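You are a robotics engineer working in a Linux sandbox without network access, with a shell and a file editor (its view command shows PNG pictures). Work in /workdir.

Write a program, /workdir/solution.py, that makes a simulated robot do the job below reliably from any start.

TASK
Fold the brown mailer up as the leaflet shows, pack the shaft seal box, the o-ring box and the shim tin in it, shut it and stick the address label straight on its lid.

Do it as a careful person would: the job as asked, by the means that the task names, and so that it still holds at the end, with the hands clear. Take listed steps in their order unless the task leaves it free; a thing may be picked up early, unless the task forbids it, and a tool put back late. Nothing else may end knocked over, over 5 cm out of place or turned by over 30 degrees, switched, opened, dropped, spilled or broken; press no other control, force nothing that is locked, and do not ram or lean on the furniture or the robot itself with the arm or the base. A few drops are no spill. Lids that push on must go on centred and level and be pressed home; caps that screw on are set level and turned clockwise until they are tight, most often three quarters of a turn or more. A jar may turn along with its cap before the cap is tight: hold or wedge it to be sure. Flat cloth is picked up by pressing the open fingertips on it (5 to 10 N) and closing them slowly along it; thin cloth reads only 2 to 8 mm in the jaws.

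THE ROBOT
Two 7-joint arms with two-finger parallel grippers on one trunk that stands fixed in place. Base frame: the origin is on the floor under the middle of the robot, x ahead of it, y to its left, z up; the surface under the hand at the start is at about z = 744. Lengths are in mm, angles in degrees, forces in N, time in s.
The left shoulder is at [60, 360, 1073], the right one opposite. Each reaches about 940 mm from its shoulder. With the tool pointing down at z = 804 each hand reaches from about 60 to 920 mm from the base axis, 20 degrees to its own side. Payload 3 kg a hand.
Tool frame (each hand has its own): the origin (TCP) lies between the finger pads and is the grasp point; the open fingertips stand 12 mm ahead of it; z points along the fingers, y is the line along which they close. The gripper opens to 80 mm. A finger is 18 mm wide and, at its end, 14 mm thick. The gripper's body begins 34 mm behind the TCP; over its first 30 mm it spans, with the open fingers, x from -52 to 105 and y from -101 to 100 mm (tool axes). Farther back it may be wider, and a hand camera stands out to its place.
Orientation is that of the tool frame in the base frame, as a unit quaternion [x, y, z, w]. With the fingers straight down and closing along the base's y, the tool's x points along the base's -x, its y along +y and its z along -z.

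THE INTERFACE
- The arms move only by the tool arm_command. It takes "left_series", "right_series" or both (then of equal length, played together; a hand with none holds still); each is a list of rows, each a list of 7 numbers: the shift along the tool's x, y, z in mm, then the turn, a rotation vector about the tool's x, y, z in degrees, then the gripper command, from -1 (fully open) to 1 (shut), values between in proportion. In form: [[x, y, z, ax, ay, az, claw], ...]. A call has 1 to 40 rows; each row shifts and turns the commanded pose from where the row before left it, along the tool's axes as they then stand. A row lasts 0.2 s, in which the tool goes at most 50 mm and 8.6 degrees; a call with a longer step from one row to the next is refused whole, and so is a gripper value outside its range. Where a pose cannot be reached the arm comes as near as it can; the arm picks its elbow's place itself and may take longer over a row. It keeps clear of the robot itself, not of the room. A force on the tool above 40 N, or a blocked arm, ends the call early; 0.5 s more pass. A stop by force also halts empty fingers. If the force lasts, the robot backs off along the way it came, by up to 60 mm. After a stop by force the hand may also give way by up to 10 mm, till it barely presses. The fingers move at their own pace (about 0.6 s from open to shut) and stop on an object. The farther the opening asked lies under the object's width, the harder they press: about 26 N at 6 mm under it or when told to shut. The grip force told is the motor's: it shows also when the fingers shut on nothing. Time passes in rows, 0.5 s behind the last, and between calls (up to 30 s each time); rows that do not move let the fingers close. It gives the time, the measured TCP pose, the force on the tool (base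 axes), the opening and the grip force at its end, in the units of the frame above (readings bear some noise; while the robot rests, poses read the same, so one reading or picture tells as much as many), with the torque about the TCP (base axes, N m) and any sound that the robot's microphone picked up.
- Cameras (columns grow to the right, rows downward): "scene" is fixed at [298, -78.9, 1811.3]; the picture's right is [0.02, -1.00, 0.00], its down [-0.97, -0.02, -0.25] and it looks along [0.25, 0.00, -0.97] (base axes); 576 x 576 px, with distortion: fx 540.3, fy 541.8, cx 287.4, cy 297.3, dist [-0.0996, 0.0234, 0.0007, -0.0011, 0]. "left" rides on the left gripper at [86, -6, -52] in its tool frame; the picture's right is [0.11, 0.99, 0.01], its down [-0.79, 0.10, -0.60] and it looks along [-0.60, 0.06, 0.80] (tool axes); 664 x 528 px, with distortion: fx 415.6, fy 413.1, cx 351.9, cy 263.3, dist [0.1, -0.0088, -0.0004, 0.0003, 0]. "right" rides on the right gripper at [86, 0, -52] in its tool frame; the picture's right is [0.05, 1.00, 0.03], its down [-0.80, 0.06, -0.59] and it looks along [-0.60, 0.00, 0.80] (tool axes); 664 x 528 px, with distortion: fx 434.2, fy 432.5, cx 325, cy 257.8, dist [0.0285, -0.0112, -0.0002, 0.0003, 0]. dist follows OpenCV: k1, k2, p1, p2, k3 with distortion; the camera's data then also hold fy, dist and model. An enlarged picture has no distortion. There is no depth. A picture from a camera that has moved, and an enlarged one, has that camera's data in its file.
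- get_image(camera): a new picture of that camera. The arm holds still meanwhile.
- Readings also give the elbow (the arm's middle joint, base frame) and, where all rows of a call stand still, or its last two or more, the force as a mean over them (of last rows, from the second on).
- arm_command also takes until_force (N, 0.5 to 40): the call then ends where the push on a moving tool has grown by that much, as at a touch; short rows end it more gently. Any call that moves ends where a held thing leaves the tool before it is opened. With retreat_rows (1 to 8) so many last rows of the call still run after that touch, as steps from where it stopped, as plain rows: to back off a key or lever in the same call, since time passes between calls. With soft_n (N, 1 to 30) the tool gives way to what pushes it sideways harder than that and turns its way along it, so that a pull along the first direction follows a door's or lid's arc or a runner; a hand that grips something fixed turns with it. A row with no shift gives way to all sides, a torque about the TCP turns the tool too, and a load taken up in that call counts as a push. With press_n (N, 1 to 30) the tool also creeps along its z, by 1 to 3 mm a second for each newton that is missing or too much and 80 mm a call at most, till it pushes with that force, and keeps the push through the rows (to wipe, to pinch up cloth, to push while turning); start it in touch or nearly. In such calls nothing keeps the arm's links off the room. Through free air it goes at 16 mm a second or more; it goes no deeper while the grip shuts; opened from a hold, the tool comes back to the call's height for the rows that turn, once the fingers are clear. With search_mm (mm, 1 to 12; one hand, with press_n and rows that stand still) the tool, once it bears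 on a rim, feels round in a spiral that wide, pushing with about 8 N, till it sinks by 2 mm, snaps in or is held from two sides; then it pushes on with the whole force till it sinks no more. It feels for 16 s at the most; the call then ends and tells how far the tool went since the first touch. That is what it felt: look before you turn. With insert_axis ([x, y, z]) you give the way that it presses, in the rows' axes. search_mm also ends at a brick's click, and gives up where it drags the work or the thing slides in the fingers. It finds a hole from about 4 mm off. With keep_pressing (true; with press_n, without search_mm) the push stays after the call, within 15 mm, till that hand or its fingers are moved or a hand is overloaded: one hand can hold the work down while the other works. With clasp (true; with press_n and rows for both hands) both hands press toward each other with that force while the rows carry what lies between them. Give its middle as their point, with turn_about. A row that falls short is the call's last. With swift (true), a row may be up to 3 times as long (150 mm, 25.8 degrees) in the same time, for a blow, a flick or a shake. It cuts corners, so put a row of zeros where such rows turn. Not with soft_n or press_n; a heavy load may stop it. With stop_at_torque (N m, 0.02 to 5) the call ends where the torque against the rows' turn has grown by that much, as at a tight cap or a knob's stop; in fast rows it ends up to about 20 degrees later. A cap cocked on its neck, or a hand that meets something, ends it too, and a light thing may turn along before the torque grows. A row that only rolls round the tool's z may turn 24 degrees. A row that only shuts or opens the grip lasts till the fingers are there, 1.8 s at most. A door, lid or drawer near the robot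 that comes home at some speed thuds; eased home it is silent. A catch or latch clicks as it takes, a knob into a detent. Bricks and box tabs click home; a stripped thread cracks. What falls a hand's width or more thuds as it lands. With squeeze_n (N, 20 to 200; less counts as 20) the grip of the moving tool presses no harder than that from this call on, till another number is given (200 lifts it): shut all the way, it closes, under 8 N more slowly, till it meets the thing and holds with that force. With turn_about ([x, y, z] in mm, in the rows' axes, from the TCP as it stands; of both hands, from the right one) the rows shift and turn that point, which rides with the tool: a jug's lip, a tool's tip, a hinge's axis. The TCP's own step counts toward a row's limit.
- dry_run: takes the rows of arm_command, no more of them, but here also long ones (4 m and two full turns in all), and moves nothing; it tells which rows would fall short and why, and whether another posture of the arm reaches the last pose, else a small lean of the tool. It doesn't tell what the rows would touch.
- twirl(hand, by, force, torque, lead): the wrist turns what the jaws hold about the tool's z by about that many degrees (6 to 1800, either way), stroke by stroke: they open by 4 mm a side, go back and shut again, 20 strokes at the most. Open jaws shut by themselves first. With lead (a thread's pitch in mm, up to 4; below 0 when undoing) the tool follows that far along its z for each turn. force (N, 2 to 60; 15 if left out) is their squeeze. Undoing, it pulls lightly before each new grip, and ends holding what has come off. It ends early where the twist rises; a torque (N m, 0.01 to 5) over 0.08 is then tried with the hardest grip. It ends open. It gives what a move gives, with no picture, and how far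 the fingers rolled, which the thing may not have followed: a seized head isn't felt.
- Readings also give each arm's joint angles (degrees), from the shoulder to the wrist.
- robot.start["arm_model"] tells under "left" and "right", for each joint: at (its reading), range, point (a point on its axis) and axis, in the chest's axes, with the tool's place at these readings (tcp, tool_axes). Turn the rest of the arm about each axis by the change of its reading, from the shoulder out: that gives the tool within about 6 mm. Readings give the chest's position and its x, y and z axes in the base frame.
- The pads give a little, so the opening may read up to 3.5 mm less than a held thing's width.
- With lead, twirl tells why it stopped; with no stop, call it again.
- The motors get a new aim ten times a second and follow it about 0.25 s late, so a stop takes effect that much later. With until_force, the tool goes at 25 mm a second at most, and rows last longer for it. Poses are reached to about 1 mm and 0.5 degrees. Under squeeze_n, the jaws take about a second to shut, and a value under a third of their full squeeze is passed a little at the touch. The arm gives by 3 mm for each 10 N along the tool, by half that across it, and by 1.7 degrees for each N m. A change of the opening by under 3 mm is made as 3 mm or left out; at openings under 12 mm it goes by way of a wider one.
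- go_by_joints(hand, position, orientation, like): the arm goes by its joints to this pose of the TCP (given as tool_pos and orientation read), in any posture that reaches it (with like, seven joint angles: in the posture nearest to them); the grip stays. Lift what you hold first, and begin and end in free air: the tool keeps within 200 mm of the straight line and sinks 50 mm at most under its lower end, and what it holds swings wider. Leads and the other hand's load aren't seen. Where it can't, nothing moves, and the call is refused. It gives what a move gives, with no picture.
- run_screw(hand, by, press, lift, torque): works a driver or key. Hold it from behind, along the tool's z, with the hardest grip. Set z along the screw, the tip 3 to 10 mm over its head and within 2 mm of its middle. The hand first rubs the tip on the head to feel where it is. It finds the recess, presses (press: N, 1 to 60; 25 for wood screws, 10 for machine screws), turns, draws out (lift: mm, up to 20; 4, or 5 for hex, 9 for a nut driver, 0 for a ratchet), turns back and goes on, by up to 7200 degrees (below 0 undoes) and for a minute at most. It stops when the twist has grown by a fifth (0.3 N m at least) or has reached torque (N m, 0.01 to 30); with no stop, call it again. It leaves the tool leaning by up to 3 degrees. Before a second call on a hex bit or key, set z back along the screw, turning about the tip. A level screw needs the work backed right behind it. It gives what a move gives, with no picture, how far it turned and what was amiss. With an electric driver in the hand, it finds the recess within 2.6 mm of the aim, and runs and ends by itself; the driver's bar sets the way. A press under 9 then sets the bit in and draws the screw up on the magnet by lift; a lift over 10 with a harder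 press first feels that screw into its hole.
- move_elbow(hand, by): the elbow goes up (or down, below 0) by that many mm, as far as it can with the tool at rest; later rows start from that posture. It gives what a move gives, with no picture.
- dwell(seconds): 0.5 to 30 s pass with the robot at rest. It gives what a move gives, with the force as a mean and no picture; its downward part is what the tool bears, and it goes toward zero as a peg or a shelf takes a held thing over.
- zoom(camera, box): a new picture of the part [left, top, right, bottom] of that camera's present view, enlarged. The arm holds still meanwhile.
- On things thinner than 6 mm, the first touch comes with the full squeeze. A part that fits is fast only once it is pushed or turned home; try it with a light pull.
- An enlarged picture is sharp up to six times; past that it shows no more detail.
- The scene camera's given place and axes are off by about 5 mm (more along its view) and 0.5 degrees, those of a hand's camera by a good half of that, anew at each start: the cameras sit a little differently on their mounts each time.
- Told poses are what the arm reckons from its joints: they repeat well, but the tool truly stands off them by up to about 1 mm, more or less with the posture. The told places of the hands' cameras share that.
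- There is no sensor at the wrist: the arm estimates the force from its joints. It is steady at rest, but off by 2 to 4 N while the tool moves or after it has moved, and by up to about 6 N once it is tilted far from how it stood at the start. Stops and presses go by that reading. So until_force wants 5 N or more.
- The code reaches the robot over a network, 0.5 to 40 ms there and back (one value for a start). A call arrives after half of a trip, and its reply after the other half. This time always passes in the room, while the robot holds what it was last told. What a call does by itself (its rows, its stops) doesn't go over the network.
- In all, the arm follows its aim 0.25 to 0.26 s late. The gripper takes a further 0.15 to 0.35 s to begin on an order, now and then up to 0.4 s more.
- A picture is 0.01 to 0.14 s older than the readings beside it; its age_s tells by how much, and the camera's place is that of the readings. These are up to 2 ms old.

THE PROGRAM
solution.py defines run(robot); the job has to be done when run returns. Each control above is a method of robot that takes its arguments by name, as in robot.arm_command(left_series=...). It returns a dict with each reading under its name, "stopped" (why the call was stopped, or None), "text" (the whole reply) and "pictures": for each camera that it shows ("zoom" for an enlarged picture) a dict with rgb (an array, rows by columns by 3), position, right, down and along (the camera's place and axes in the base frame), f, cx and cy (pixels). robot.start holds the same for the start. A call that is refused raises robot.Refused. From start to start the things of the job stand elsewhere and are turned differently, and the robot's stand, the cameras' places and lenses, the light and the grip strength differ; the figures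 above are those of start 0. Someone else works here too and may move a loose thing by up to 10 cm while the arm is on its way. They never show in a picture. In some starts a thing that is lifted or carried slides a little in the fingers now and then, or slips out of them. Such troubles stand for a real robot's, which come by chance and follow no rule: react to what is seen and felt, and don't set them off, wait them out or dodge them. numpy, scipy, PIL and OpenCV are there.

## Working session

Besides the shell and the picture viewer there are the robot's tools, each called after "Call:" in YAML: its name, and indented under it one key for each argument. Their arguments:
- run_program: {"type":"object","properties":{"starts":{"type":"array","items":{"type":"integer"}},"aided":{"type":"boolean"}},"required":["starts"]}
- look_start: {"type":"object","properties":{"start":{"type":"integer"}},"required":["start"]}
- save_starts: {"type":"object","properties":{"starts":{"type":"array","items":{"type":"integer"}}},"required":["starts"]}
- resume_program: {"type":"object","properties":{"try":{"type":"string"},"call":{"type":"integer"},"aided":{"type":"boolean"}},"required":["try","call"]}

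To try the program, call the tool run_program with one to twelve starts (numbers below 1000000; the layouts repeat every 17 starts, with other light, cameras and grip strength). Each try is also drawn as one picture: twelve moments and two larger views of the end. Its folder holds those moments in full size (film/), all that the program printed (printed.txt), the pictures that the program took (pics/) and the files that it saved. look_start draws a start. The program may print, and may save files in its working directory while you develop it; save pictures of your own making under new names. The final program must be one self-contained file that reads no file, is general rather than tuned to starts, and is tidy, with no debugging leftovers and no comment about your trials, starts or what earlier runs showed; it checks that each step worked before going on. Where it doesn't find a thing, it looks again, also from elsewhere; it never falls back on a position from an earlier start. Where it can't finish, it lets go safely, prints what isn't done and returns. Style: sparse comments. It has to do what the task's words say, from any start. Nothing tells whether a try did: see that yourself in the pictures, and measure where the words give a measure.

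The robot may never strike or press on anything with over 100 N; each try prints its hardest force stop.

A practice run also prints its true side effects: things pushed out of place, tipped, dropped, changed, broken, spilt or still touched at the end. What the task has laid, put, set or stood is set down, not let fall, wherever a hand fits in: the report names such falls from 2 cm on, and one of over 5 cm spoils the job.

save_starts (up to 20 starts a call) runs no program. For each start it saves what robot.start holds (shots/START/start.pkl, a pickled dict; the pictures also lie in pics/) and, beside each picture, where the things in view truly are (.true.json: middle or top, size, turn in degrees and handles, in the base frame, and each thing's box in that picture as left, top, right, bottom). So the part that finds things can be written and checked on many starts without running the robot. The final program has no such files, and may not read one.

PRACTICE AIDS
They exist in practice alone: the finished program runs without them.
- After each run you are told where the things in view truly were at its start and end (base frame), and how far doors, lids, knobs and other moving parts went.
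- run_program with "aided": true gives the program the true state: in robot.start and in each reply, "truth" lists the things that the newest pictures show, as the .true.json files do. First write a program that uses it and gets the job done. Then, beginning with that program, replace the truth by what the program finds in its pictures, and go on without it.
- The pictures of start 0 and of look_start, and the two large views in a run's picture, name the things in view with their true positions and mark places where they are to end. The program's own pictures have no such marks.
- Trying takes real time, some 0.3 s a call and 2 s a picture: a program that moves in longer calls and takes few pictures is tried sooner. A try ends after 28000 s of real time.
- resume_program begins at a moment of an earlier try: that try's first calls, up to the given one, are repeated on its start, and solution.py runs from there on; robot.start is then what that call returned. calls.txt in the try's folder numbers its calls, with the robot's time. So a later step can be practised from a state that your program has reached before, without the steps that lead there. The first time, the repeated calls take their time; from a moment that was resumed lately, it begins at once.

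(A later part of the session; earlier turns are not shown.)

```bash
cd /workdir && cat src/e_bench.py
```

```text
# ---------------------------------------------------------------- the bench

class Thing:
    """A part or the label: its size and, once it is found, the pose of the middle of its underside."""

    def __init__(self, name, colour, size, spread, period):
        self.name, self.colour, self.spread, self.period = name, colour, spread, period
        self.size = self.usual = np.array(size, float)
        self.T = self.grip = None

    def outline(self, size, T):
        length, width, height = size
        if self.period:
            return [(block(length, width, 0, height), T)]
        return [(disc(0.87 * width, -0.2, 0), up(T, height))]

    def body(self):
        length, width, height = self.size
        return [(block(length, width, 0, height, 20) if self.period else disc(width, 0, height), self.T)]

    def find(self, views, around, span, behind=(), lift=0.3):
        """Looks for it within `span` of a point of the surface that it lies on; the first view leads."""
        top = self.size[2] * Z
        yaws = np.arange(0, self.period or 1, 10)
        best = 0.5
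        for score, guess in search(views[0], self.colour, self.outline(self.size, pose(-top)), around + top,
                                   span, yaws, 2, 8 if self.period else 4, 5):
            x, share, count = fit(views, self.colour, lambda x: self.outline(x[4:], level(*x[:4])),
                                  np.r_[guess[:3] - top, guess[3], self.usual], np.r_[9, 9, lift, 15, self.spread],
                                  (8, 5, 3, 2), behind)
            if score > 0.1 and count > 25 and share > best and (np.abs(x[4:] - self.usual) < 10).all():
                best, self.T, self.size = share, level(*x[:4]), x[4:]
            if best > 0.75:
                break
        return best > 0.5


class Bench:
    """What is known of the work place, and the ways to look at it and to get about in it."""

    MIDDLE, SPAN = np.array([580.0, 50, 0]), (420, 650)

    def __init__(self, robot):
        self.robot, self.arms = robot, Arms(robot)
        self.mounts = {camera: np.zeros(6) for camera in ("scene", *HANDS)}
        self.white = {}
        self.scene = View("scene", robot.start["pictures"]["scene"], np.zeros(6), np.zeros((0, 4)))
        self.z, self.M, self.table = 744.0, None, None
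        self.folds = {name: 0.0 for name in list(PANELS)[1:]}
        self.doubtful = {}  # the ranges of folds that may be far from where they were last seen
        self.parts = [Thing("o-ring box", greenness, (69, 45, 17), (4, 3, 0.7), 180),
                      Thing("shaft seal box", purpleness, (51, 51, 18), (3, 3, 0.7), 90),
                      Thing("shim tin", tinness, (47, 47, 17), (3, 3, 0.7), 0)]
        self.loose, self.carried = list(self.parts), None
        self.label = Thing("address label", paleness, (60, 85, 0.2), (0.7, 0.7, 0.001), 180)

    def mailer(self):
        return [] if self.M is None else mailer_body(self.M, self.folds)

    def part_bodies(self, but=None):
        return [slab for part in self.loose if part.T is not None and part is not but for slab in part.body()]

    def screens(self):
        return self.mailer() + [self.arms.fixtures["leaflet"]]

    def depth(self, points):
        return apply(inv(self.table), points)[..., 0]

    # Looking

    def view(self, camera, around=None, radius=290):
        if camera == "scene" and around is not None:
            uv = self.scene.project(around + radius * np.vstack([np.eye(3), -X, -Y]) * [1, 1, 0.7])
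            side = min(np.ptp(uv, axis=0).max() + 10, self.scene.size.min())
            corner = np.clip((uv.min(0) + uv.max(0) - side) / 2, 0, self.scene.size - side).astype(int)
            box = np.r_[corner, corner + int(side)].tolist()
            picture = self.robot.zoom(camera=camera, box=box)["pictures"]["zoom"]
        else:
            picture = self.robot.get_image(camera=camera)["pictures"][camera]
        view = View(camera, picture, self.mounts[camera], np.vstack([self.arms.balls(h)[0] for h in HANDS]))
        if camera in self.white:
            view.rgb /= self.white[camera]
        else:
            self.balance(view)
        return view

    def balance(self, view):
        bare = np.array([(x, y, self.z) for x in range(440, 740, 12) for y in range(-250, 600, 12)])
        colour = view.usual_colour(bare[~view.covered(self.mailer(), bare, True)])
        self.white[view.camera] = self.white.get(view.camera, 1) * colour
        view.rgb /= colour

    def overview(self):
        for h in HANDS:
            s = OUTWARD[h]
            self.travel(h, hand((480, 480 * s, 1070), (-0.8, 0.6 * s)))
        self.arms.move({h: [hand((200, 760 * s, 1070), (-0.34, 0.94 * s))] for h, s in OUTWARD.items()})
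        view = self.view("scene")
        self.arms.move({h: [hand((480, 480 * s, 1070), (-0.5, 0.87 * s))] for h, s in OUTWARD.items()})
        return view

    def search_mailer(self, view):
        (score, x), = search(view, brownness, mailer_body(pose(), self.folds), self.MIDDLE + (self.z + 1.5) * Z,
                             np.add(self.SPAN, 100), np.arange(-180, 180, 4), 5, 20)
        return level(*x) if score > 0.35 else None

    def fit_mailer(self, views, M, folds):
        names = list(self.folds)

        def build(x):
            return mailer_body(level(x[0], x[1], self.z + 1.5, x[2]), dict(zip(names, x[3:])))

        spread = [3 if abs(folds[name]) > 3 else 0.6 for name in names]
        x, share, count = fit(views, brownness, build, [*M[:2, 3], yaw_of(M), *folds.values()], [20, 20, 10, *spread],
                              behind=[*self.part_bodies(), *self.arms.fixtures.values()])
        return share * min(1, count / 80), level(x[0], x[1], self.z + 1.5, x[2]), dict(zip(names, x[3:]))

    def explain(self, views, M, doubtful):
        """Fits the mailer as it should be, and again if other angles of the doubtful folds look likelier."""
        first = share, M, folds = self.fit_mailer(views, M, self.folds)
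        for name, (low, high) in doubtful.items():
            angle = scan(views, M, folds, name, np.r_[folds[name], np.arange(low, high, 4)])
            if abs(angle - folds[name]) > 5:
                folds = {**folds, name: angle}
        second = first if folds is first[2] else self.fit_mailer(views, M, folds)
        return second if second[0] > share - 0.015 else first

    def look(self):
        """Brings the mailer's pose and folds up to date."""
        views = [self.view(camera, apply(self.M, (0, 60, 0))) for camera in self.mounts]
        fits = [self.explain(views, self.M, self.doubtful)]
        if fits[0][0] < 0.75:
            views.append(self.view("scene"))
            loose = {name: (angle - 40, angle + 41) for name, angle in self.folds.items() if abs(angle) > 3}
            for start in (fits[0][1], self.search_mailer(views[-1])):
                if start is not None:
                    fits.append(self.explain(views, start, {**loose, **self.doubtful}))
        share, M, folds = max(fits, key=lambda found: found[0])
        if share < 0.45:
            raise Trouble("the mailer is not seen as expected")
        self.M, self.doubtful = M, {}
        self.folds.update(folds)

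    def gaze(self, point, camera, lean, distance):
        """A hand pose from which its camera looks at the point."""
        return hand(point, camera, lean * unit(camera), (86 - 0.5 * distance, 0, 0.866 * distance - 52))

    def peer(self, h, point, camera, lean, distance):
        """A view of the point from a hand that leans about so, as far as that is easy."""
        changes = np.arange(-30, 31, 10)
        poses = np.array([self.gaze(point, camera, lean + change, distance) for change in changes])
        self.travel(h, poses[np.argmin(self.arms.strain({h: poses}, {h: 80})[0] + np.abs(changes) / 10)], 80)
        return self.view(h)

    def ready(self, h):
        centre = self.MIDDLE + self.z * Z if self.M is None else apply(self.M, (0, 40, 30))
        return self.gaze(np.r_[max(centre[0], 520), centre[1:]], (-0.2, OUTWARD[h]), 22, 500)

    def stand_back(self):
        for h in HANDS:
            self.travel(h, self.ready(h), 80)

    def survey(self):
        wide = self.overview()
        self.M = self.search_mailer(wide)
        for h in HANDS:
            if self.M is None:
                self.M = self.search_mailer(self.peer(h, self.MIDDLE + self.z * Z, (0, OUTWARD[h]), -10, 560))
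                self.travel(h, self.ready(h))
        if self.M is None:
            raise Trouble("the blank is not found")
        self.balance(wide)
        self.calibrate(wide)
        self.table, free = find_table(wide, self.z)
        self.arms.fixtures["leaflet"] = (block(330, 1600, -20, 0, 200),
                                         self.table @ pose(free * X, rot(Y, -54)) @ pose(165 * X))
        self.bare = [wide, self.peer("left", (590, 490, self.z), (-0.7, 0.7), -25, 480)]
        self.stand_back()
        for part in self.parts:
            if not part.find([wide], self.MIDDLE + self.z * Z, self.SPAN, self.screens()):
                self.hunt(part, 0)
        if not self.label.find([wide], self.MIDDLE + (self.z + 75) * Z, self.SPAN, self.screens()):
            self.hunt(self.label, 75)
        ends = [wide.plan(self.label.T, np.arange(-40, 41, 5), way * np.arange(55, 90, 5))[0] for way in (1, -1)]
        if np.median(ends[0]) > np.median(ends[1]):
            self.label.T = self.label.T @ level(0, 0, 0, 180)
        self.note_feeder()
        self.first_places = [part.T for part in self.parts]

    def note_feeder(self):
        self.arms.fixtures["feeder"] = (block(122, 122, -75, 2, 50), self.label.T @ pose(39 * Y))
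        self.arms.fixtures["label"] = (block(60, 85, -5, 2, 50), self.label.T)

    def calibrate(self, wide):
        """Feels the table's height and fits each camera's offset on its mount to views of the flat blank."""
        centre = apply(self.M, (0, 60, 0))
        self.stand_back()
        views = [wide] + [self.view(camera, centre) for camera in self.mounts]
        for h, s in OUTWARD.items():
            for camera, lean, distance in (((-1, 0), -20, 380), ((0, s), -10, 280), ((0.9, 0.44 * s), -15, 340)):
                views.append(self.peer(h, centre, camera, lean, distance))
            self.travel(h, self.ready(h))

        def mounts(x):
            return dict(zip(self.mounts, x[4:].reshape(3, 6)))

        def adjust(M, leeway):
            x, share, _ = fit(views, brownness, lambda x: mailer_body(level(*x[:4]), {}),
                              np.r_[M[:3, 3], yaw_of(M), np.zeros(18)],
                              np.r_[20, 20, leeway, 10, np.repeat([6, 0.5, 3, 0.3, 3, 0.3], 3)], (20, 10, 4, 2, 2),
                              mounts=mounts)
            require(share > 0.8, "the views of the blank do not agree")
            self.M, self.mounts = level(*x[:4]), mounts(x)
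            self.z = self.arms.table = x[2] - 1.5

        adjust(self.M, 20)
        spot = hand(apply(self.M, (0, 90, 1.5)), (-1, -1))
        self.travel("right", up(spot, 50), 0)
        rise = self.arms.feel({"right": spot})["right"]
        self.arms.go("right", up(spot, 50), mm=10)
        self.travel("right", self.ready("right"), 80)
        adjust(up(self.M, rise), 0.05)

    def hunt(self, thing, height):
        """Looks for a thing all over the table, with one camera after the other."""
        middle = self.MIDDLE + (self.z + height) * Z
        if thing.find([self.overview()], middle, self.SPAN, self.screens()):
            return
        for h, x, y in (("left", -120, 300), ("left", 130, 300), ("left", -50, 0), ("right", -20, -320)):
            view = self.peer(h, middle + [x, y, 0], (-1, OUTWARD[h]), -20, 400)
            found = thing.find([view], middle, self.SPAN, self.screens())
            self.travel(h, self.ready(h))
            if found:
                return
        raise Trouble(f"the {thing.name} is not found")

    # Getting about

    def travel(self, h, goal, gap=None, mm=45, tries=3):
        """Takes a hand to a pose in free air, round whatever is in the way."""
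        arms, body = self.arms, self.mailer() + self.part_bodies()
        gap = arms.gap[h] if gap is None else gap

        def escape():
            return (any(arms.unwind(h, T, body) for T in (arms.aim[h], shift(arms.aim[h], 40, 0, 120), self.ready(h)))
                    or arms.unwind(h, self.ready(h), body, stretch=45))

        if arms.chain[h].slack(arms.joints(h)) < 0:
            escape()
        start, ways = arms.aim[h], []
        lifts = [(0, 0), (0, 50), (50, 0), (50, 50), (0, 110), (110, 0)]
        lifts += [(z - np.array([start[2, 3], goal[2, 3]])).clip(0)
                  for z in (max(start[2, 3], goal[2, 3]), self.z + 170, self.z + 290)]
        for rise, fall in lifts:
            a, b = up(start, rise), up(goal, fall)
            ways += [[a, b, goal], [a, *arms.chain[h].curve(arms.joints(h), a, b), b, goal]]
        for rise, fall in lifts[-3:]:
            ways += [[shift(start, x, y * OUTWARD[h], rise), shift(goal, x, y * OUTWARD[h], fall), goal]
                     for x, y in ((60, 0), (-40, 80))]
        ways += [[self.ready(h), goal], [a, self.ready(h), b, goal]]
        ways = [[T for before, T in zip([start] + way, way) if not np.allclose(T, before)] or [goal] for way in ways]
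        ways += [[back(start, 50)] + way for way in ways]
        try:
            arms.go(h, arms.choose(h, ways, max(gap, arms.gap[h]), body), gap=gap, mm=mm)
        except OutOfReach:
            if tries == 1 or not escape():
                raise
            self.travel(h, goal, gap, mm, tries - 1)
        arms.swing_elbow(h, goal)
        arms.unwind(h, goal, body)

    def footprint(self, frames):
        points = np.vstack([apply(T, slab.edge[::7]) for slab, T in mailer_body(pose(), self.folds)])
        return np.array([np.c_[apply(M, points), np.zeros(len(points))] for M in frames])

    def rate(self, places, moments):
        """How awkward the moments are with the mailer at each place; the worse places are only rated in part."""
        outline = self.footprint(places)
        floor = np.array([self.depth(apply(M, PANELS["floor"][3].corners)).min() for M in places])
        cost = ((25 - clearance(outline, self.arms.fixtures.values())).clip(0) / 4) ** 2 + ((20 - floor).clip(0) / 6) ** 2
        cost += 1.5 * sum(clearance(outline, part.body()) < 30 for part in self.loose)
        strain, pending = np.zeros(len(places)), np.ones((len(moments), len(places)), bool)
        while (due := pending & (cost + strain < (cost + strain).min() + 12)).any():
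            k = due.sum(1).argmax()
            tools = {h: places[due[k]] @ T for h, T in moments[k][0].items()}
            strain[due[k]] = np.hypot(strain[due[k]], self.arms.strain(tools, moments[k][1])[0])
            pending[k] &= ~due[k]
        return cost + strain

    def best_place(self, moments, places=None):
        if places is None:
            places = [level(x, y, self.z + 1.5, yaw) for x in range(380, 640, 30) for y in range(-110, 340, 30)
                      for yaw in range(-120, -59, 15)] + [self.M]
        places = np.array(places)
        cost = self.rate(places, moments)
        cost += [np.linalg.norm(M[:3, 3] - self.M[:3, 3]) / 100 + (wrap(yaw_of(M) + 90) / 20) ** 2
                 + max(0, M[1, 3] - 220) / 12 - 2 * np.allclose(M, self.M) for M in places]
        return places[cost.argmin()], cost.min()

    def route(self, goal):
        """Poses along which the mailer slides to the goal, clear of the fixtures and on the table."""
        middle = pose(50 * Y)
        a, b = (self.M @ middle)[:3, 3], (goal @ middle)[:3, 3]
        turn = wrap(yaw_of(goal) - yaw_of(self.M))
        best = (np.inf, None)
        for bulge in [(x, y, 0) for x in range(-90, 91, 30) for y in range(-60, 151, 30)]:
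            length = np.linalg.norm(b - a) + 2 * np.linalg.norm(bulge)
            if 0.03 * length > best[0]:
                continue
            frames = [level(*(a + t * (b - a) + np.sin(np.pi * t) * np.array(bulge)),
                            yaw_of(self.M) + turn * t * t * (3 - 2 * t)) @ inv(middle)
                      for t in np.linspace(0, 1, 4 + int(length / 25 + abs(turn) / 6))]
            room = clearance(self.footprint(frames), self.arms.fixtures.values())
            wanted = np.minimum(min(35, room[-1]), room[0] + 4 * np.arange(len(room)))
            brink = 95 - self.depth([apply(M, 50 * Y) for M in frames]).min()
            cost = max(0, (wanted - room).max()) + max(0, brink) + 0.03 * length
            if cost < best[0]:
                best = (cost, frames)
        return np.array(best[1])

    # Handling the parts

    def grasp(self, part, leans):
        """The easiest grip on a part: its cost, the hand's pose, the part's width and the opening."""
        turns = {180: (0, 180), 90: (0, 90, 180, 270), 0: range(0, 360, 20)}[part.period]
        options = []
        choices = [(turn, lean) for turn in turns for lean in leans]
        tools = np.array([part.T @ hand((part.size[2] - 8) * Z, cs(turn), np.multiply(lean, cs(turn)))
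                          for turn, lean in choices])
        for (turn, lean), T, strain in zip(choices, tools, self.arms.strain({"left": up(tools, 80)}, {"left": 80})[0]):
            width = part.size[0 if part.period and turn % 180 else 1]
            awkward = strain + abs(lean) - T[:3, 0] @ [-1.5, 1, 0]
            for play in (16, 9):
                room = clearance(hand_balls(T[None], width + play), self.mailer() + self.part_bodies(part))[0]
                options.append((awkward + max(0, 6 - room) ** 2 - play / 4, T, width, min(80, width + play)))
        return min(options, key=lambda option: option[0])

    def pick(self, part, leans=(0,)):
        """Grips a part, unless the mailer leaves no room for the hand; tells whether it did."""
        arms, h, still = self.arms, "left", False
        self.travel("right", self.ready("right"), 80)
        for looks_left in (4, 3, 2, 1, 0):
            _, T, width, gap = self.grasp(part, leans)
            if clearance(hand_balls(np.array([T, up(T, 50)]), gap), self.mailer()).min() < -3:
                return False
            if still or not looks_left:
                break
            self.travel(h, up(T, 80), 80)
            was = part.T[:3, 3] * [1, 1, 0] + self.z * Z
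            if part.find([self.view(h)], was, (170, 170), self.screens()):
                still = np.linalg.norm(part.T[:3, 3] - was) < 15
            else:
                self.hunt(part, 0)
        self.travel(h, up(T, 80), gap)
        arms.go(h, up(T, 20))
        arms.go(h, T, mm=7)
        arms.go(h, gap=0, rest=6, squeeze_n=20)
        if abs(arms.width(h) + 1.5 - width) > 5:
            raise Trouble(f"the {part.name} is not gripped")
        self.carried, part.grip = part, inv(part.T) @ T
        return True

    def bring(self, way, **how):
        part, width = self.carried, self.arms.width("left")
        self.arms.go("left", way, **how)
        if self.arms.width("left") < width - 6:
            self.release()
            raise Slipped(f"the {part.name} slipped out")

    def release(self):
        self.arms.go("left", gap=self.arms.width("left") + 9, rest=3, squeeze_n=200)
        self.carried = None

    def set_down(self, goal):
        part = self.carried
        start, end = self.arms.aim["left"], goal @ part.grip
        swept = np.c_[np.linspace(start[:2, 3], end[:2, 3], 20), np.tile([self.z + 60, 45], (20, 1))]
        height = max(start[2, 3], end[2, 3] + (30 if clearance(swept[None], self.mailer())[0] > 0 else 90))
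        self.bring([up(T, height - T[2, 3]) for T in (start, end)] + [up(end, 10)], mm=25)
        self.bring(up(end, 0.5), mm=4)
        self.release()
        part.T = goal
        self.arms.go("left", up(end, 70), mm=25)

    def make_room(self, balls, margin):
        """Moves the parts that lie near the balls to free spots on the left."""
        balls = balls.reshape(1, -1, 4)
        unmoved, leans = list(self.loose), (0, 14, -14)
        while blocking := [part for part in unmoved if clearance(balls, part.body())[0] < margin]:
            part = min(blocking, key=lambda part: self.grasp(part, leans)[0])
            unmoved.remove(part)
            if self.pick(part, leans):
                self.set_down(self.free_spot(part, balls[0], margin))

    def free_spot(self, part, balls, margin):
        spots = np.array([(x, y, self.z) for x in range(320, 800, 20) for y in range(200, 600, 20)])
        spots = spots[self.depth(spots) > 75]
        rings = np.vstack([np.c_[r * np.transpose(cs(np.arange(0, 360, 20))), np.zeros(18)] for r in (35, 70)])
        patch = spots[:, None] + rings
        known = [(Slab([(-60, -60), (60, -60), (60, 60), (-60, 60)], 0, 30, 50), T) for T in self.first_places]
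        free = np.zeros(patch.shape[:2], bool)
        for view in self.bare:
            tint = np.log(view.sample(view.rgb, patch))
            plain = (np.abs(tint[..., 1]) < 0.5) & (tint[..., 2] - tint[..., 0] < 0.15)
            free |= view.sees(patch) & (plain | view.covered(known, patch, True))
        cost = 150.0 * (~free).sum(1)
        around = np.c_[spots + 9 * Z, np.full(len(spots), 45)][:, None]
        room = apart(around, balls[None, balls[:, 2] - balls[:, 3] < self.z + 20 + margin])
        cost += 20 * (margin + 5 - room).clip(0) - np.minimum(room, 140) - 0.3 * spots[:, 1]
        cost += 20 * (32 - clearance(around, self.part_bodies(part) + list(self.arms.fixtures.values()))).clip(0)
        cost += 0.3 * np.linalg.norm(spots - part.T[:3, 3], axis=1)
        for tools in ([hand(spot + 50 * Z, (-1, 1)) for spot in spots],
                      *([pose(t * (spot - part.T[:3, 3])) @ self.arms.aim["left"] for spot in spots] for t in (0.5, 1))):
            cost += 10 * self.arms.strain({"left": tools}, {"left": 80})[0]
        return pose(spots[cost.argmin()], part.T[:3, :3])

    def clear_for(self, route, moments, margin=20):
        hands = [hand_balls((route[-1] @ T)[None], gaps[h])[0] for poses, gaps in moments for h, T in poses.items()]
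        outline = self.footprint(route).reshape(-1, 4) + [0, 0, 0, margin - 15]
        shade = [(*apply(route[-1], (x, y, 0)), 100) for x in (-55, 55) for y in range(-20, 161, 45)]
        self.make_room(np.vstack([outline, shade, *hands]), 15)


class Crew:
    """Both hands at work on one side of the mailer: 1 for its right, -1 for its left."""

    def __init__(self, bench, side):
        self.bench, self.side = bench, side
        self.hands = HANDS[::-side]
        self.held = None

    def play(self, script):
        for role, way, how in script:
            if role is None:
                self.bench.look()
                continue
            how = dict(how)
            frame = self.held if role == HOLDER and self.held is not None else self.bench.M
            way = None if way is None else frame @ mirrored(way, self.side)
            if how.pop("free", False):
                self.held = None
            if how.pop("far", False):
                self.bench.travel(self.hands[role], way[0], **how)
            else:
                self.bench.arms.go(self.hands[role], way, **how)

    def approach(self, grip):
        return key_moments([hold(back(grip, 50), gap=70)], self.side)

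    def reach_cost(self, grip):
        return self.bench.rate(self.bench.M[None], self.approach(grip))[0]

    def take(self, grip, script, later=(), press=0, **bent):
        """Takes the mailer at grip() and carries it to where the script and some later moments are easiest."""
        bench, partner = self.bench, Crew(self.bench, -self.side)
        if self.reach_cost(grip()) > partner.reach_cost(grip()) + 16:
            partner.take(grip, [], self.approach(grip()), **bent)
            partner.play(leave(partner.grip))
            bench.doubtful.update({name: (60, 95) for name in bent})
        moments = key_moments([hold(grip(), gap=0)] + script, self.side)
        place, _ = bench.best_place([*moments, *self.approach(grip()), *later])
        bench.clear_for(bench.route(place), moments)
        self.carry(grip, place)
        bench.folds.update(bent)
        self.play([hold(up(self.grip, -press)), LOOK])

    def carry(self, grip, place):
        bench, holder = self.bench, self.hands[HOLDER]
        self.rest(WORKER)
        self.play([hold(back(grip(), 50), gap=70, far=True), LOOK])
        self.grip, self.front = grip(), bench.folds["front"]
        self.play([hold([back(self.grip, 50), self.grip], mm=25), hold(gap=0, rest=3)])
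        if not 1 < bench.arms.width(holder) < 14:
            raise Trouble("the mailer's wall is not gripped")
        self.held = bench.M
        if np.abs(np.concatenate(step(bench.M, place))).max() > 5:
            tools = bench.route(place) @ mirrored(self.grip, self.side)
            bench.arms.go(holder, [*up(tools, 3), tools[-1]], mm=12, deg=3)
            self.held = bench.M = place
            self.rest(WORKER)

    def rest(self, role):
        self.bench.travel(self.hands[role], self.bench.ready(self.hands[role]), 80)

    @contextmanager
    def folding(self, expected):
        """Afterwards, stands back and measures the folds; `expected` gives each one's usual angle and its range."""
        try:
            yield
        finally:
            self.bench.doubtful.update({name: angles[1:] for name, angles in expected.items() if angles[1:]})
        self.bench.folds.update({name: angles[0] for name, angles in expected.items()})
        for role in (WORKER, HOLDER)[:1 if self.held is not None else 2]:
            self.rest(role)
        self.bench.look()
```

```bash
cd /workdir && cat src/a_geom.py src/c_vision.py
```

```text
"""Folds a roll-end mailer from its flat blank, packs three parts in it, shuts it and labels it.

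Lengths are in mm and angles in degrees; poses are 4 x 4 matrices. The mailer's frame lies in the
middle of its floor panel, with x to its right, y toward the lid's hinge and z up.
"""
import re
from contextlib import contextmanager, suppress

import cv2
import numpy as np
from scipy.spatial.transform import Rotation

HANDS = ("left", "right")
OTHER = {"left": "right", "right": "left"}
OUTWARD = {"left": 1, "right": -1}
X, Y, Z = np.eye(3)


class Trouble(Exception):
    """A step went wrong; it may be tried again."""


class OutOfReach(Trouble):
    """An arm fell short of a pose."""


class Slipped(Trouble):
    """A part left the jaws on its way."""


class Stuck(Exception):
    """The job cannot go on."""


def require(condition, failure):
    if not condition:
        raise Trouble(failure)


# ---------------------------------------------------------------- geometry

def unit(v):
    v = np.asarray(v, float)
    return v / np.linalg.norm(v, axis=-1, keepdims=True)


def cs(angle):
    return np.cos(np.radians(angle)), np.sin(np.radians(angle))


def wrap(angle, period=360):
    return (angle + period / 2) % period - period / 2


def rot(axis, angle):
    x, y, z = unit(axis)
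    c, s = cs(angle)
    K = np.array([[0, -z, y], [z, 0, -x], [-y, x, 0]])
    return np.eye(3) + s * K + (1 - c) * K @ K


def pose(p=(0, 0, 0), R=np.eye(3)):
    T = np.eye(4)
    T[:3, :3], T[:3, 3] = R, p
    return T


def level(x, y, z, yaw):
    return pose((x, y, z), rot(Z, yaw))


def yaw_of(T):
    return np.degrees(np.arctan2(T[1, 0], T[0, 0]))


def hinge(point, axis, angle):
    R = rot(axis, angle)
    return pose(point - R @ point, R)


def inv(T):
    return pose(-T[:3, :3].T @ T[:3, 3], T[:3, :3].T)


def apply(T, points):
    return np.asarray(points, float) @ T[:3, :3].T + T[:3, 3]


def shift(T, x=0, y=0, z=0):
    return pose((x, y, z)) @ T


def up(T, by):
    return shift(T, z=by)


def back(T, by):
    return T @ pose(-by * Z)


def step(A, B):
    D = inv(A) @ B
    return D[:3, 3], Rotation.from_matrix(D[:3, :3]).as_rotvec(degrees=True)


def nudge(six):
    return pose(six[:3], Rotation.from_rotvec(six[3:], degrees=True).as_matrix())


def arc(f, a, b, pitch=8):
    return [f(v) for v in np.linspace(a, b, 1 + max(1, int(np.ceil(abs(b - a) / pitch))))[1:]]


def aimed(z, x):
    z = unit(z)
    x = unit(x - z * np.dot(x, z))
    return np.column_stack([x, np.cross(z, x), z])


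def hand(point, camera=(0, -1), lean=(0, 0), at=(0, 0, 12)):
    """The pose that puts the tool's point `at` on `point`, fingers down, the wrist leaning toward `lean`."""
    R = aimed(-Z, np.array([*camera, 0.0]))
    if np.any(lean):
        R = rot((-lean[1], lean[0], 0), np.hypot(*lean)) @ R
    return pose(point - R @ at, R)


class Slab:
    """A convex outline in the xy plane, extruded from z = low to high."""

    def __init__(self, outline, low, high, pitch=6):
        P = np.array(outline, float)
        P = P[cv2.convexHull(P.astype(np.float32), returnPoints=False).ravel()]
        foot, top = (np.c_[P, np.full(len(P), z)] for z in (low, high))
        sides = unit(np.cross(np.roll(top, -1, 0) - top, Z))
        self.corners = np.vstack([foot, top])
        self.normals = np.vstack([sides, Z, -Z])
        self.offsets = (self.corners @ self.normals.T).max(0)
        samples = []
        for i, side in enumerate(sides):
            j = (i + 1) % len(P)
            for a, b, face in ((top[i], top[j], Z), (foot[i], foot[j], -Z), (foot[i], top[i], sides[i - 1])):
                n = int(np.linalg.norm(b - a) / pitch + 0.3)
                samples += [(a + (b - a) * (k + 0.5) / n, side, face) for k in range(n)]
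        self.edge, self.side, self.face = np.array(samples).transpose(1, 0, 2)

    def distance(self, points):
        return (points @ self.normals.T - self.offsets).max(-1)

    def hides(self, eye, points):
        """Which of the points lie behind the slab, as seen from the eye."""
        rate = (points - eye) @ self.normals.T + 1e-9
        t = (self.offsets - self.normals @ eye) / rate
        enter = np.where(rate < 0, t, 0).max(-1).clip(0)
        return enter < np.where(rate > 0, t, 1).min(-1).clip(max=1)


def block(length, width, low, high, pitch=3):
    return Slab([(a * length / 2, b * width / 2) for a in (-1, 1) for b in (-1, 1)], low, high, pitch)


def disc(diameter, low, high):
    return Slab(np.transpose(cs(np.arange(0, 360, 10))) * diameter / 2, low, high, 3)


# ---------------------------------------------------------------- the mailer

def mailer_panels():
    """name: (parent, a point of the crease, the way from the crease into the panel, slab)"""
    def both(*half):
        return [(s * x, y) for x, y in half for s in (1, -1)]

    panels = {
        "floor": (None, (0, 0), (0, 1), both((93, -59), (93, 59))),
        "front": ("floor", (0, -59), (0, -1), both((90, -121.5), (90, -59))),
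        "back": ("floor", (0, 59), (0, 1), both((90, 59), (90, 122))),
        "lid": ("back", (0, 122), (0, 1), both((82.3, 122), (82.3, 236.4))),
        "tuck": ("lid", (0, 236.4), (0, 1),
                 both((77, 236.4), (77, 271), (75.3, 279), (70.6, 286.2), (63.4, 291), (55, 292.6))),
    }
    ear = [(89.7, 62), (140, 62), (143.7, 66), (143.7, 104), (119, 117.5), (89.7, 119.5)]
    wing = [(82.3, 124.5), (90, 125.6), (100, 130), (109, 136.5), (118, 146), (126, 156.5), (135.3, 172),
            (135.3, 210.5), (82.3, 229.7)]
    for s in (1, -1):
        for name, parent, outline in (
                ("front ear", "front", [(x, -y) for x, y in ear]),
                ("back ear", "back", ear),
                ("wing", "lid", wing),
                ("side", "floor", [(93, -60.3), (156.2, -60.3), (156.2, 60.3), (93, 60.3)]),
                ("rim", ("side", s), [(156.2, -56.4), (162.8, -56), (162.8, 56), (156.2, 56.4)]),
                ("liner", ("rim", s), [(162.8, -56), (222.8, -53), (222.8, 53), (162.8, 56)])):
            panels[name, s] = (parent, (s * outline[0][0], 0), (s, 0), [(s * x, y) for x, y in outline])
    return {name: (parent, np.r_[point, 0.0], np.cross(np.r_[way, 0], Z), Slab(outline, -1.5, 1.5))
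            for name, (parent, point, way, outline) in panels.items()}


PANELS = mailer_panels()


def panel_frames(M, folds):
    frames = {None: M}
    for name, (parent, point, axis, _) in PANELS.items():
        angle = folds.get(name)
        frames[name] = frames[parent] @ hinge(point, axis, angle) if angle else frames[parent]
    return frames


def mailer_body(M, folds):
    frames = panel_frames(M, folds)
    return [(panel[3], frames[name]) for name, panel in PANELS.items()]


# ---------------------------------------------------------------- vision

def brownness(rgb):
    red, green = np.log(rgb[..., 0] / rgb[..., 1]), np.log(rgb[..., 1] / rgb[..., 2])
    return np.clip(np.minimum(red + green, 3 * np.minimum(red, green) + 0.15) / 0.52, 0, 1)


def without_print(image):
    return cv2.morphologyEx(np.clip(image, 0, 1), cv2.MORPH_CLOSE, np.ones((13, 13)))


def purpleness(rgb):
    red, green, blue = np.log(rgb + 0.04).transpose(2, 0, 1)
    return without_print(np.minimum(red + blue - 2 * green, 2 * (red - green)) / 0.55 - 0.1)


def greenness(rgb):
    red, green, blue = np.log(rgb + 0.04).transpose(2, 0, 1)
    return without_print(np.minimum(green - red, 2 * (green - blue)) / 0.5 - 0.1)


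def paleness(rgb):
    return np.clip(rgb[..., 0], 0, 1.6)


def whiteness(rgb):
    return np.clip(rgb.min(-1), 0, 1.6)


def tinness(rgb):
    """High on the tin's cream top, low on its blue rim."""
    return 3 * np.clip(np.log(rgb[..., 0] / rgb[..., 2]), -0.2, 0.08) + 0.55 * np.clip(rgb[..., 2], 0.6, 1.1)


class View:
    """An undistorted picture, its colours given as multiples of the table's."""

    def __init__(self, camera, picture, mount, balls):
        self.camera, self.balls = camera, balls
        axes = np.column_stack([picture[k] for k in ("right", "down", "along")])
        self.told = pose(picture["position"], Rotation.from_matrix(axes).as_matrix())
        self.C = self.told @ nudge(mount)
        self.f = np.array([picture["f"], picture.get("fy", picture["f"])])
        self.centre = np.array([picture["cx"], picture["cy"]])
        rgb = np.asarray(picture["rgb"], np.float32) + 4
        self.size = np.array(rgb.shape[1::-1])
        if picture.get("dist") is not None:
            K = np.array([[self.f[0], 0, self.centre[0]], [0, self.f[1], self.centre[1]], [0, 0, 1]])
            maps = cv2.initUndistortRectifyMap(K, np.array(picture["dist"]), None, K, rgb.shape[1::-1], cv2.CV_32F)
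            rgb = cv2.remap(rgb, *maps, cv2.INTER_LINEAR, borderMode=cv2.BORDER_REPLICATE)
        self.rgb = cv2.GaussianBlur(rgb, (0, 0), 0.6)

    def usual_colour(self, points):
        seen = points[self.sees(points)]
        return np.median(self.sample(self.rgb, seen) if len(seen) > 30 else self.rgb.reshape(-1, 3), 0)

    def project(self, points):
        P = apply(inv(self.C), points)
        return P[..., :2] / np.maximum(P[..., 2:], 1) * self.f + self.centre

    def sample(self, image, points):
        uv = self.project(points).astype(np.float32)
        out = cv2.remap(image, uv.reshape(len(uv), -1, 2), None, cv2.INTER_LINEAR, borderMode=cv2.BORDER_REPLICATE)
        return out.reshape(uv.shape[:-1] + image.shape[2:])

    def sees(self, points):
        """Which points lie in the picture and are not hidden by the robot."""
        uv = self.project(points)
        rays = unit(points - self.C[:3, 3])
        balls = self.balls[:, :3] - self.C[:3, 3]
        tangent = (balls ** 2).sum(1) - (self.balls[:, 3] + 3) ** 2
        hidden = rays @ balls[tangent > 0].T > np.sqrt(tangent[tangent > 0])
        return ((uv > 8) & (uv < self.size - 9)).all(-1) & ~hidden.any(-1)

    def plan(self, frame, xs, ys):
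        """The picture laid on a plane, indexed by x and y, and where it is seen."""
        grid = apply(frame, np.stack(np.meshgrid(xs, ys, [0], indexing="ij"), -1)[:, :, 0])
        return self.sample(self.rgb, grid), self.sees(grid)

    def contour(self, body):
        """Points on each slab's outline in this view: the slab's number, the point, the way out."""
        eye, rows = self.C[:3, 3], []
        for k, (slab, T) in enumerate(body):
            sight = apply(inv(T), eye) - slab.edge
            on = (sight * slab.side).sum(1) * (sight * slab.face).sum(1) < 0
            out = unit(np.cross(np.cross(slab.side[on], slab.face[on]), sight[on]))
            out *= np.sign((out * (slab.side + slab.face)[on]).sum(1))[:, None]
            rows.append((np.full(on.sum(), k), apply(T, slab.edge[on]), out @ T[:3, :3].T))
        index, points, out = map(np.concatenate, zip(*rows))
        seen = self.sees(points)
        return index[seen], points[seen], out[seen]

    def covered(self, body, points, through=False):
        """Which points lie behind the body; with `through`, also those in front of it."""
        eye = self.C[:3, 3]
        if through:
            points = eye + 5 * (points - eye)
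        hidden = np.zeros(points.shape[:-1], bool)
        for slab, T in body:
            hidden |= slab.hides(apply(inv(T), eye), apply(inv(T), points))
        return hidden

    def edges(self, body, image, reach, behind=()):
        """How far outside the body's outline the image steps down, point by point."""
        index, points, out = self.contour(body)
        free = ~self.covered(body, points + 0.3 * out, True) & ~self.covered(body, points + 4 * out, True)
        free &= ~self.covered(behind, points)
        index, points, out = index[free], points[free], out[free]
        pixel = np.linalg.norm(points - self.C[:3, 3], axis=1) / self.f[0]
        if not len(points):
            return index, points, out, pixel, pixel, pixel
        n = int(min(reach / np.median(pixel), 60)) + 4
        offsets = np.arange(-n, n + 1) * pixel[:, None]
        profile = self.sample(image, points[:, None] + offsets[..., None] * out[:, None])
        drop = (profile[:, :-4] + profile[:, 1:-3] - profile[:, 3:-1] - profile[:, 4:]) / 2
        best = 1 + (drop * (1 - 0.4 * np.abs(np.linspace(-1, 1, 2 * n - 3))))[:, 1:-1].argmax(1)
        a, b, c = (drop[np.arange(len(best)), best + i] for i in (-1, 0, 1))
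        found = best + 2 - n + np.clip((c - a) / np.maximum(4 * b - 2 * a - 2 * c, 1e-6), -1, 1)
        return index, points, out, found * pixel, b, pixel


def fit(views, colour, build, guess, spread, reaches=(12, 6, 3, 2), behind=(), mounts=None):
    """Moves the body build(x) onto its outline in the views.

    Gives x, the share of the outline that was found where it should be, and the outline's seen points.
    With mounts(x), the cameras' own offsets are fitted too.
    """
    guess, spread = np.array(guess, float), np.array(spread, float)
    images = [colour(view.rgb) for view in views]

    def cameras(x):
        return [view.told @ nudge(mounts(x)[view.camera]) if mounts else view.C for view in views]

    def scaled(body):
        return np.array([T * np.r_[slab.corners.max(0) - slab.corners.min(0), 1] for slab, T in body])

    def residuals(x):
        frames = scaled(build(x))
        return np.concatenate([np.einsum("ni,nij,nj->n", plane @ inv(C), frames[index], local)
                               for C, (index, local, plane) in zip(cameras(x), marks)])

    x = guess.copy()
    for reach in reaches:
        body, marks, strength, noise = build(x), [], [], []
        inverse = np.linalg.inv(scaled(body))
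        for view, image, view.C in zip(views, images, cameras(x)):
            index, points, out, offset, drop, pixel = view.edges(body, image, reach, behind)
            local = np.einsum("nij,nj->ni", inverse[index], np.c_[points, np.ones(len(points))])
            marks.append((index, local, np.c_[out, -(out * points).sum(1) - offset] @ view.C))
            strength.append(np.clip((drop - 0.1) / 0.2, 0, 1))
            noise.append(0.5 + 0.5 * pixel)
        strength, noise = np.concatenate(strength), np.concatenate(noise)
        if len(noise) < 12:
            return guess, 0.0, 0
        r = residuals(x)
        J = np.transpose([(residuals(x + 0.01 * e) - r) / 0.01 for e in np.eye(len(x))])
        change = np.zeros(len(x))
        for scale in (reach, reach / 2, reach / 4, reach / 4):
            w = strength / (2 * noise) ** 2 / (1 + ((r + J @ change) / np.maximum(scale, noise)) ** 2) ** 2
            change = np.linalg.solve(J.T * w @ J + np.diag(spread ** -2), (guess - x) / spread ** 2 - J.T * w @ r)
        x += change
    return x, np.mean((strength > 0.3) & (np.abs(r + J @ change) < 1 + noise)), len(noise)


def search(view, colour, body, around, span, yaws, mm, margin, count=1):
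    """The likeliest level poses of a body within `span` of a point, with their scores, best first."""
    xs, ys = (np.arange(-v, v, mm) for v in span)
    rgb, seen = view.plan(pose(around), xs, ys)
    image = np.where(seen, colour(rgb) - 0.5, 0).astype(np.float32)
    eye, scores = view.C[:3, 3] - around, []
    for yaw in yaws:
        shadows = [apply(level(0, 0, 0, yaw) @ T, slab.corners) - eye for slab, T in body]
        shadows = [(eye - P * eye[2] / P[:, 2:])[:, [1, 0]] / mm for P in shadows]
        n = int(np.abs(np.vstack(shadows)).max() + margin / mm) + 2
        mask = np.ones((2 * n + 1, 2 * n + 1), np.uint8)
        for P in shadows:
            cv2.fillConvexPoly(mask, cv2.convexHull(np.round(8 * (P + n)).astype(np.int32)), 0, shift=3)
        inside = cv2.dilate(mask, None) == 0
        ring = (mask > 0) & (cv2.distanceTransform(mask, cv2.DIST_L2, 3) <= margin / mm)
        scores.append(cv2.filter2D(image, -1, inside / inside.sum() - ring / ring.sum(),
                                   borderType=cv2.BORDER_CONSTANT))
    best, which, found = np.max(scores, 0), np.argmax(scores, 0), []
    for _ in range(count):
        i, j = np.unravel_index(best.argmax(), best.shape)
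        found.append((float(best[i, j]), np.r_[around + [xs[i], ys[j], 0], yaws[which[i, j]]]))
        cv2.circle(best, (int(j), int(i)), int(30 / mm), -1, -1)
    return found


def find_table(view, z):
    """The table's frame, on its front edge with x pointing inward, and how deep it is free."""
    xs, ys, lines = np.arange(190, 1050, 2), np.arange(-350, 560, 8), []
    for yaw in np.arange(-25, 25.1, 0.5):
        rgb, seen = view.plan(level(0, 0, z, yaw), xs, ys)
        seen &= np.subtract.outer(xs * cs(yaw)[0], ys * cs(yaw)[1]) > 190
        shade = np.log(rgb) @ [[0.33, 2, 1], [0.33, -2, 1], [0.33, 0, -2]]
        rise = np.clip(shade[3:] - shade[:-3], -0.08, 0.08) * (seen[3:] & seen[:-3])[..., None]
        front = np.linalg.norm(rise[:, ys > -150].mean(1), axis=1) * (xs[3:] < 520)
        lines.append((front.max(), yaw, front, rise))
    top, yaw, front, rise = max(lines, key=lambda line: line[0])
    near = np.flatnonzero((front > 0.6 * top) & (np.abs(xs[3:] - xs[3 + front.argmax()]) < 25))
    edge = xs[near[-1]]
    rear = cv2.dilate(np.linalg.norm(cv2.blur(rise, (5, 1)), axis=2), np.ones((3, 1)))
    rear = cv2.erode(rear, np.ones((1, 28)), borderValue=0).max(1) * (xs[3:] > edge + 300)
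    return level(0, 0, z, yaw) @ pose(edge * X), xs[np.argmax(rear > 0.5 * rear.max())] - edge


def scan(views, M, folds, name, angles):
    """The angle at which one fold, with all that hangs on it, best explains the pictures."""
    moving = [name]
    for other, panel in PANELS.items():
        if panel[0] in moving:
            moving.append(other)
    scores = np.zeros(len(angles))
    for i, angle in enumerate(angles):
        body = mailer_body(M, {**folds, name: angle})
        for view in views:
            _, points, out = view.contour([part for part, other in zip(body, PANELS) if other in moving])
            if len(points):
                rgb = view.sample(view.rgb, points[:, None] + np.arange(-4.5, 5, 1.5)[:, None] * out[:, None])
                contrast = np.abs(np.log(rgb[:, 3:-1] / rgb[:, 1:-3])).max((1, 2))
                shown, free = ~view.covered(body, points + 0.5 * out), ~view.covered(body, points + 4 * out, True)
                brown = brownness(rgb) > 0.45
                scores[i] += (shown * (np.clip(contrast / 0.25, 0, 1) - 0.5)).sum()
                scores[i] -= 1.5 * (~brown[:, :3].any(1) | free & brown[:, -2:].all(1)).sum()
    return float(angles[np.argmax(scores - 0.05 * np.abs(angles - folds[name]))])
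```

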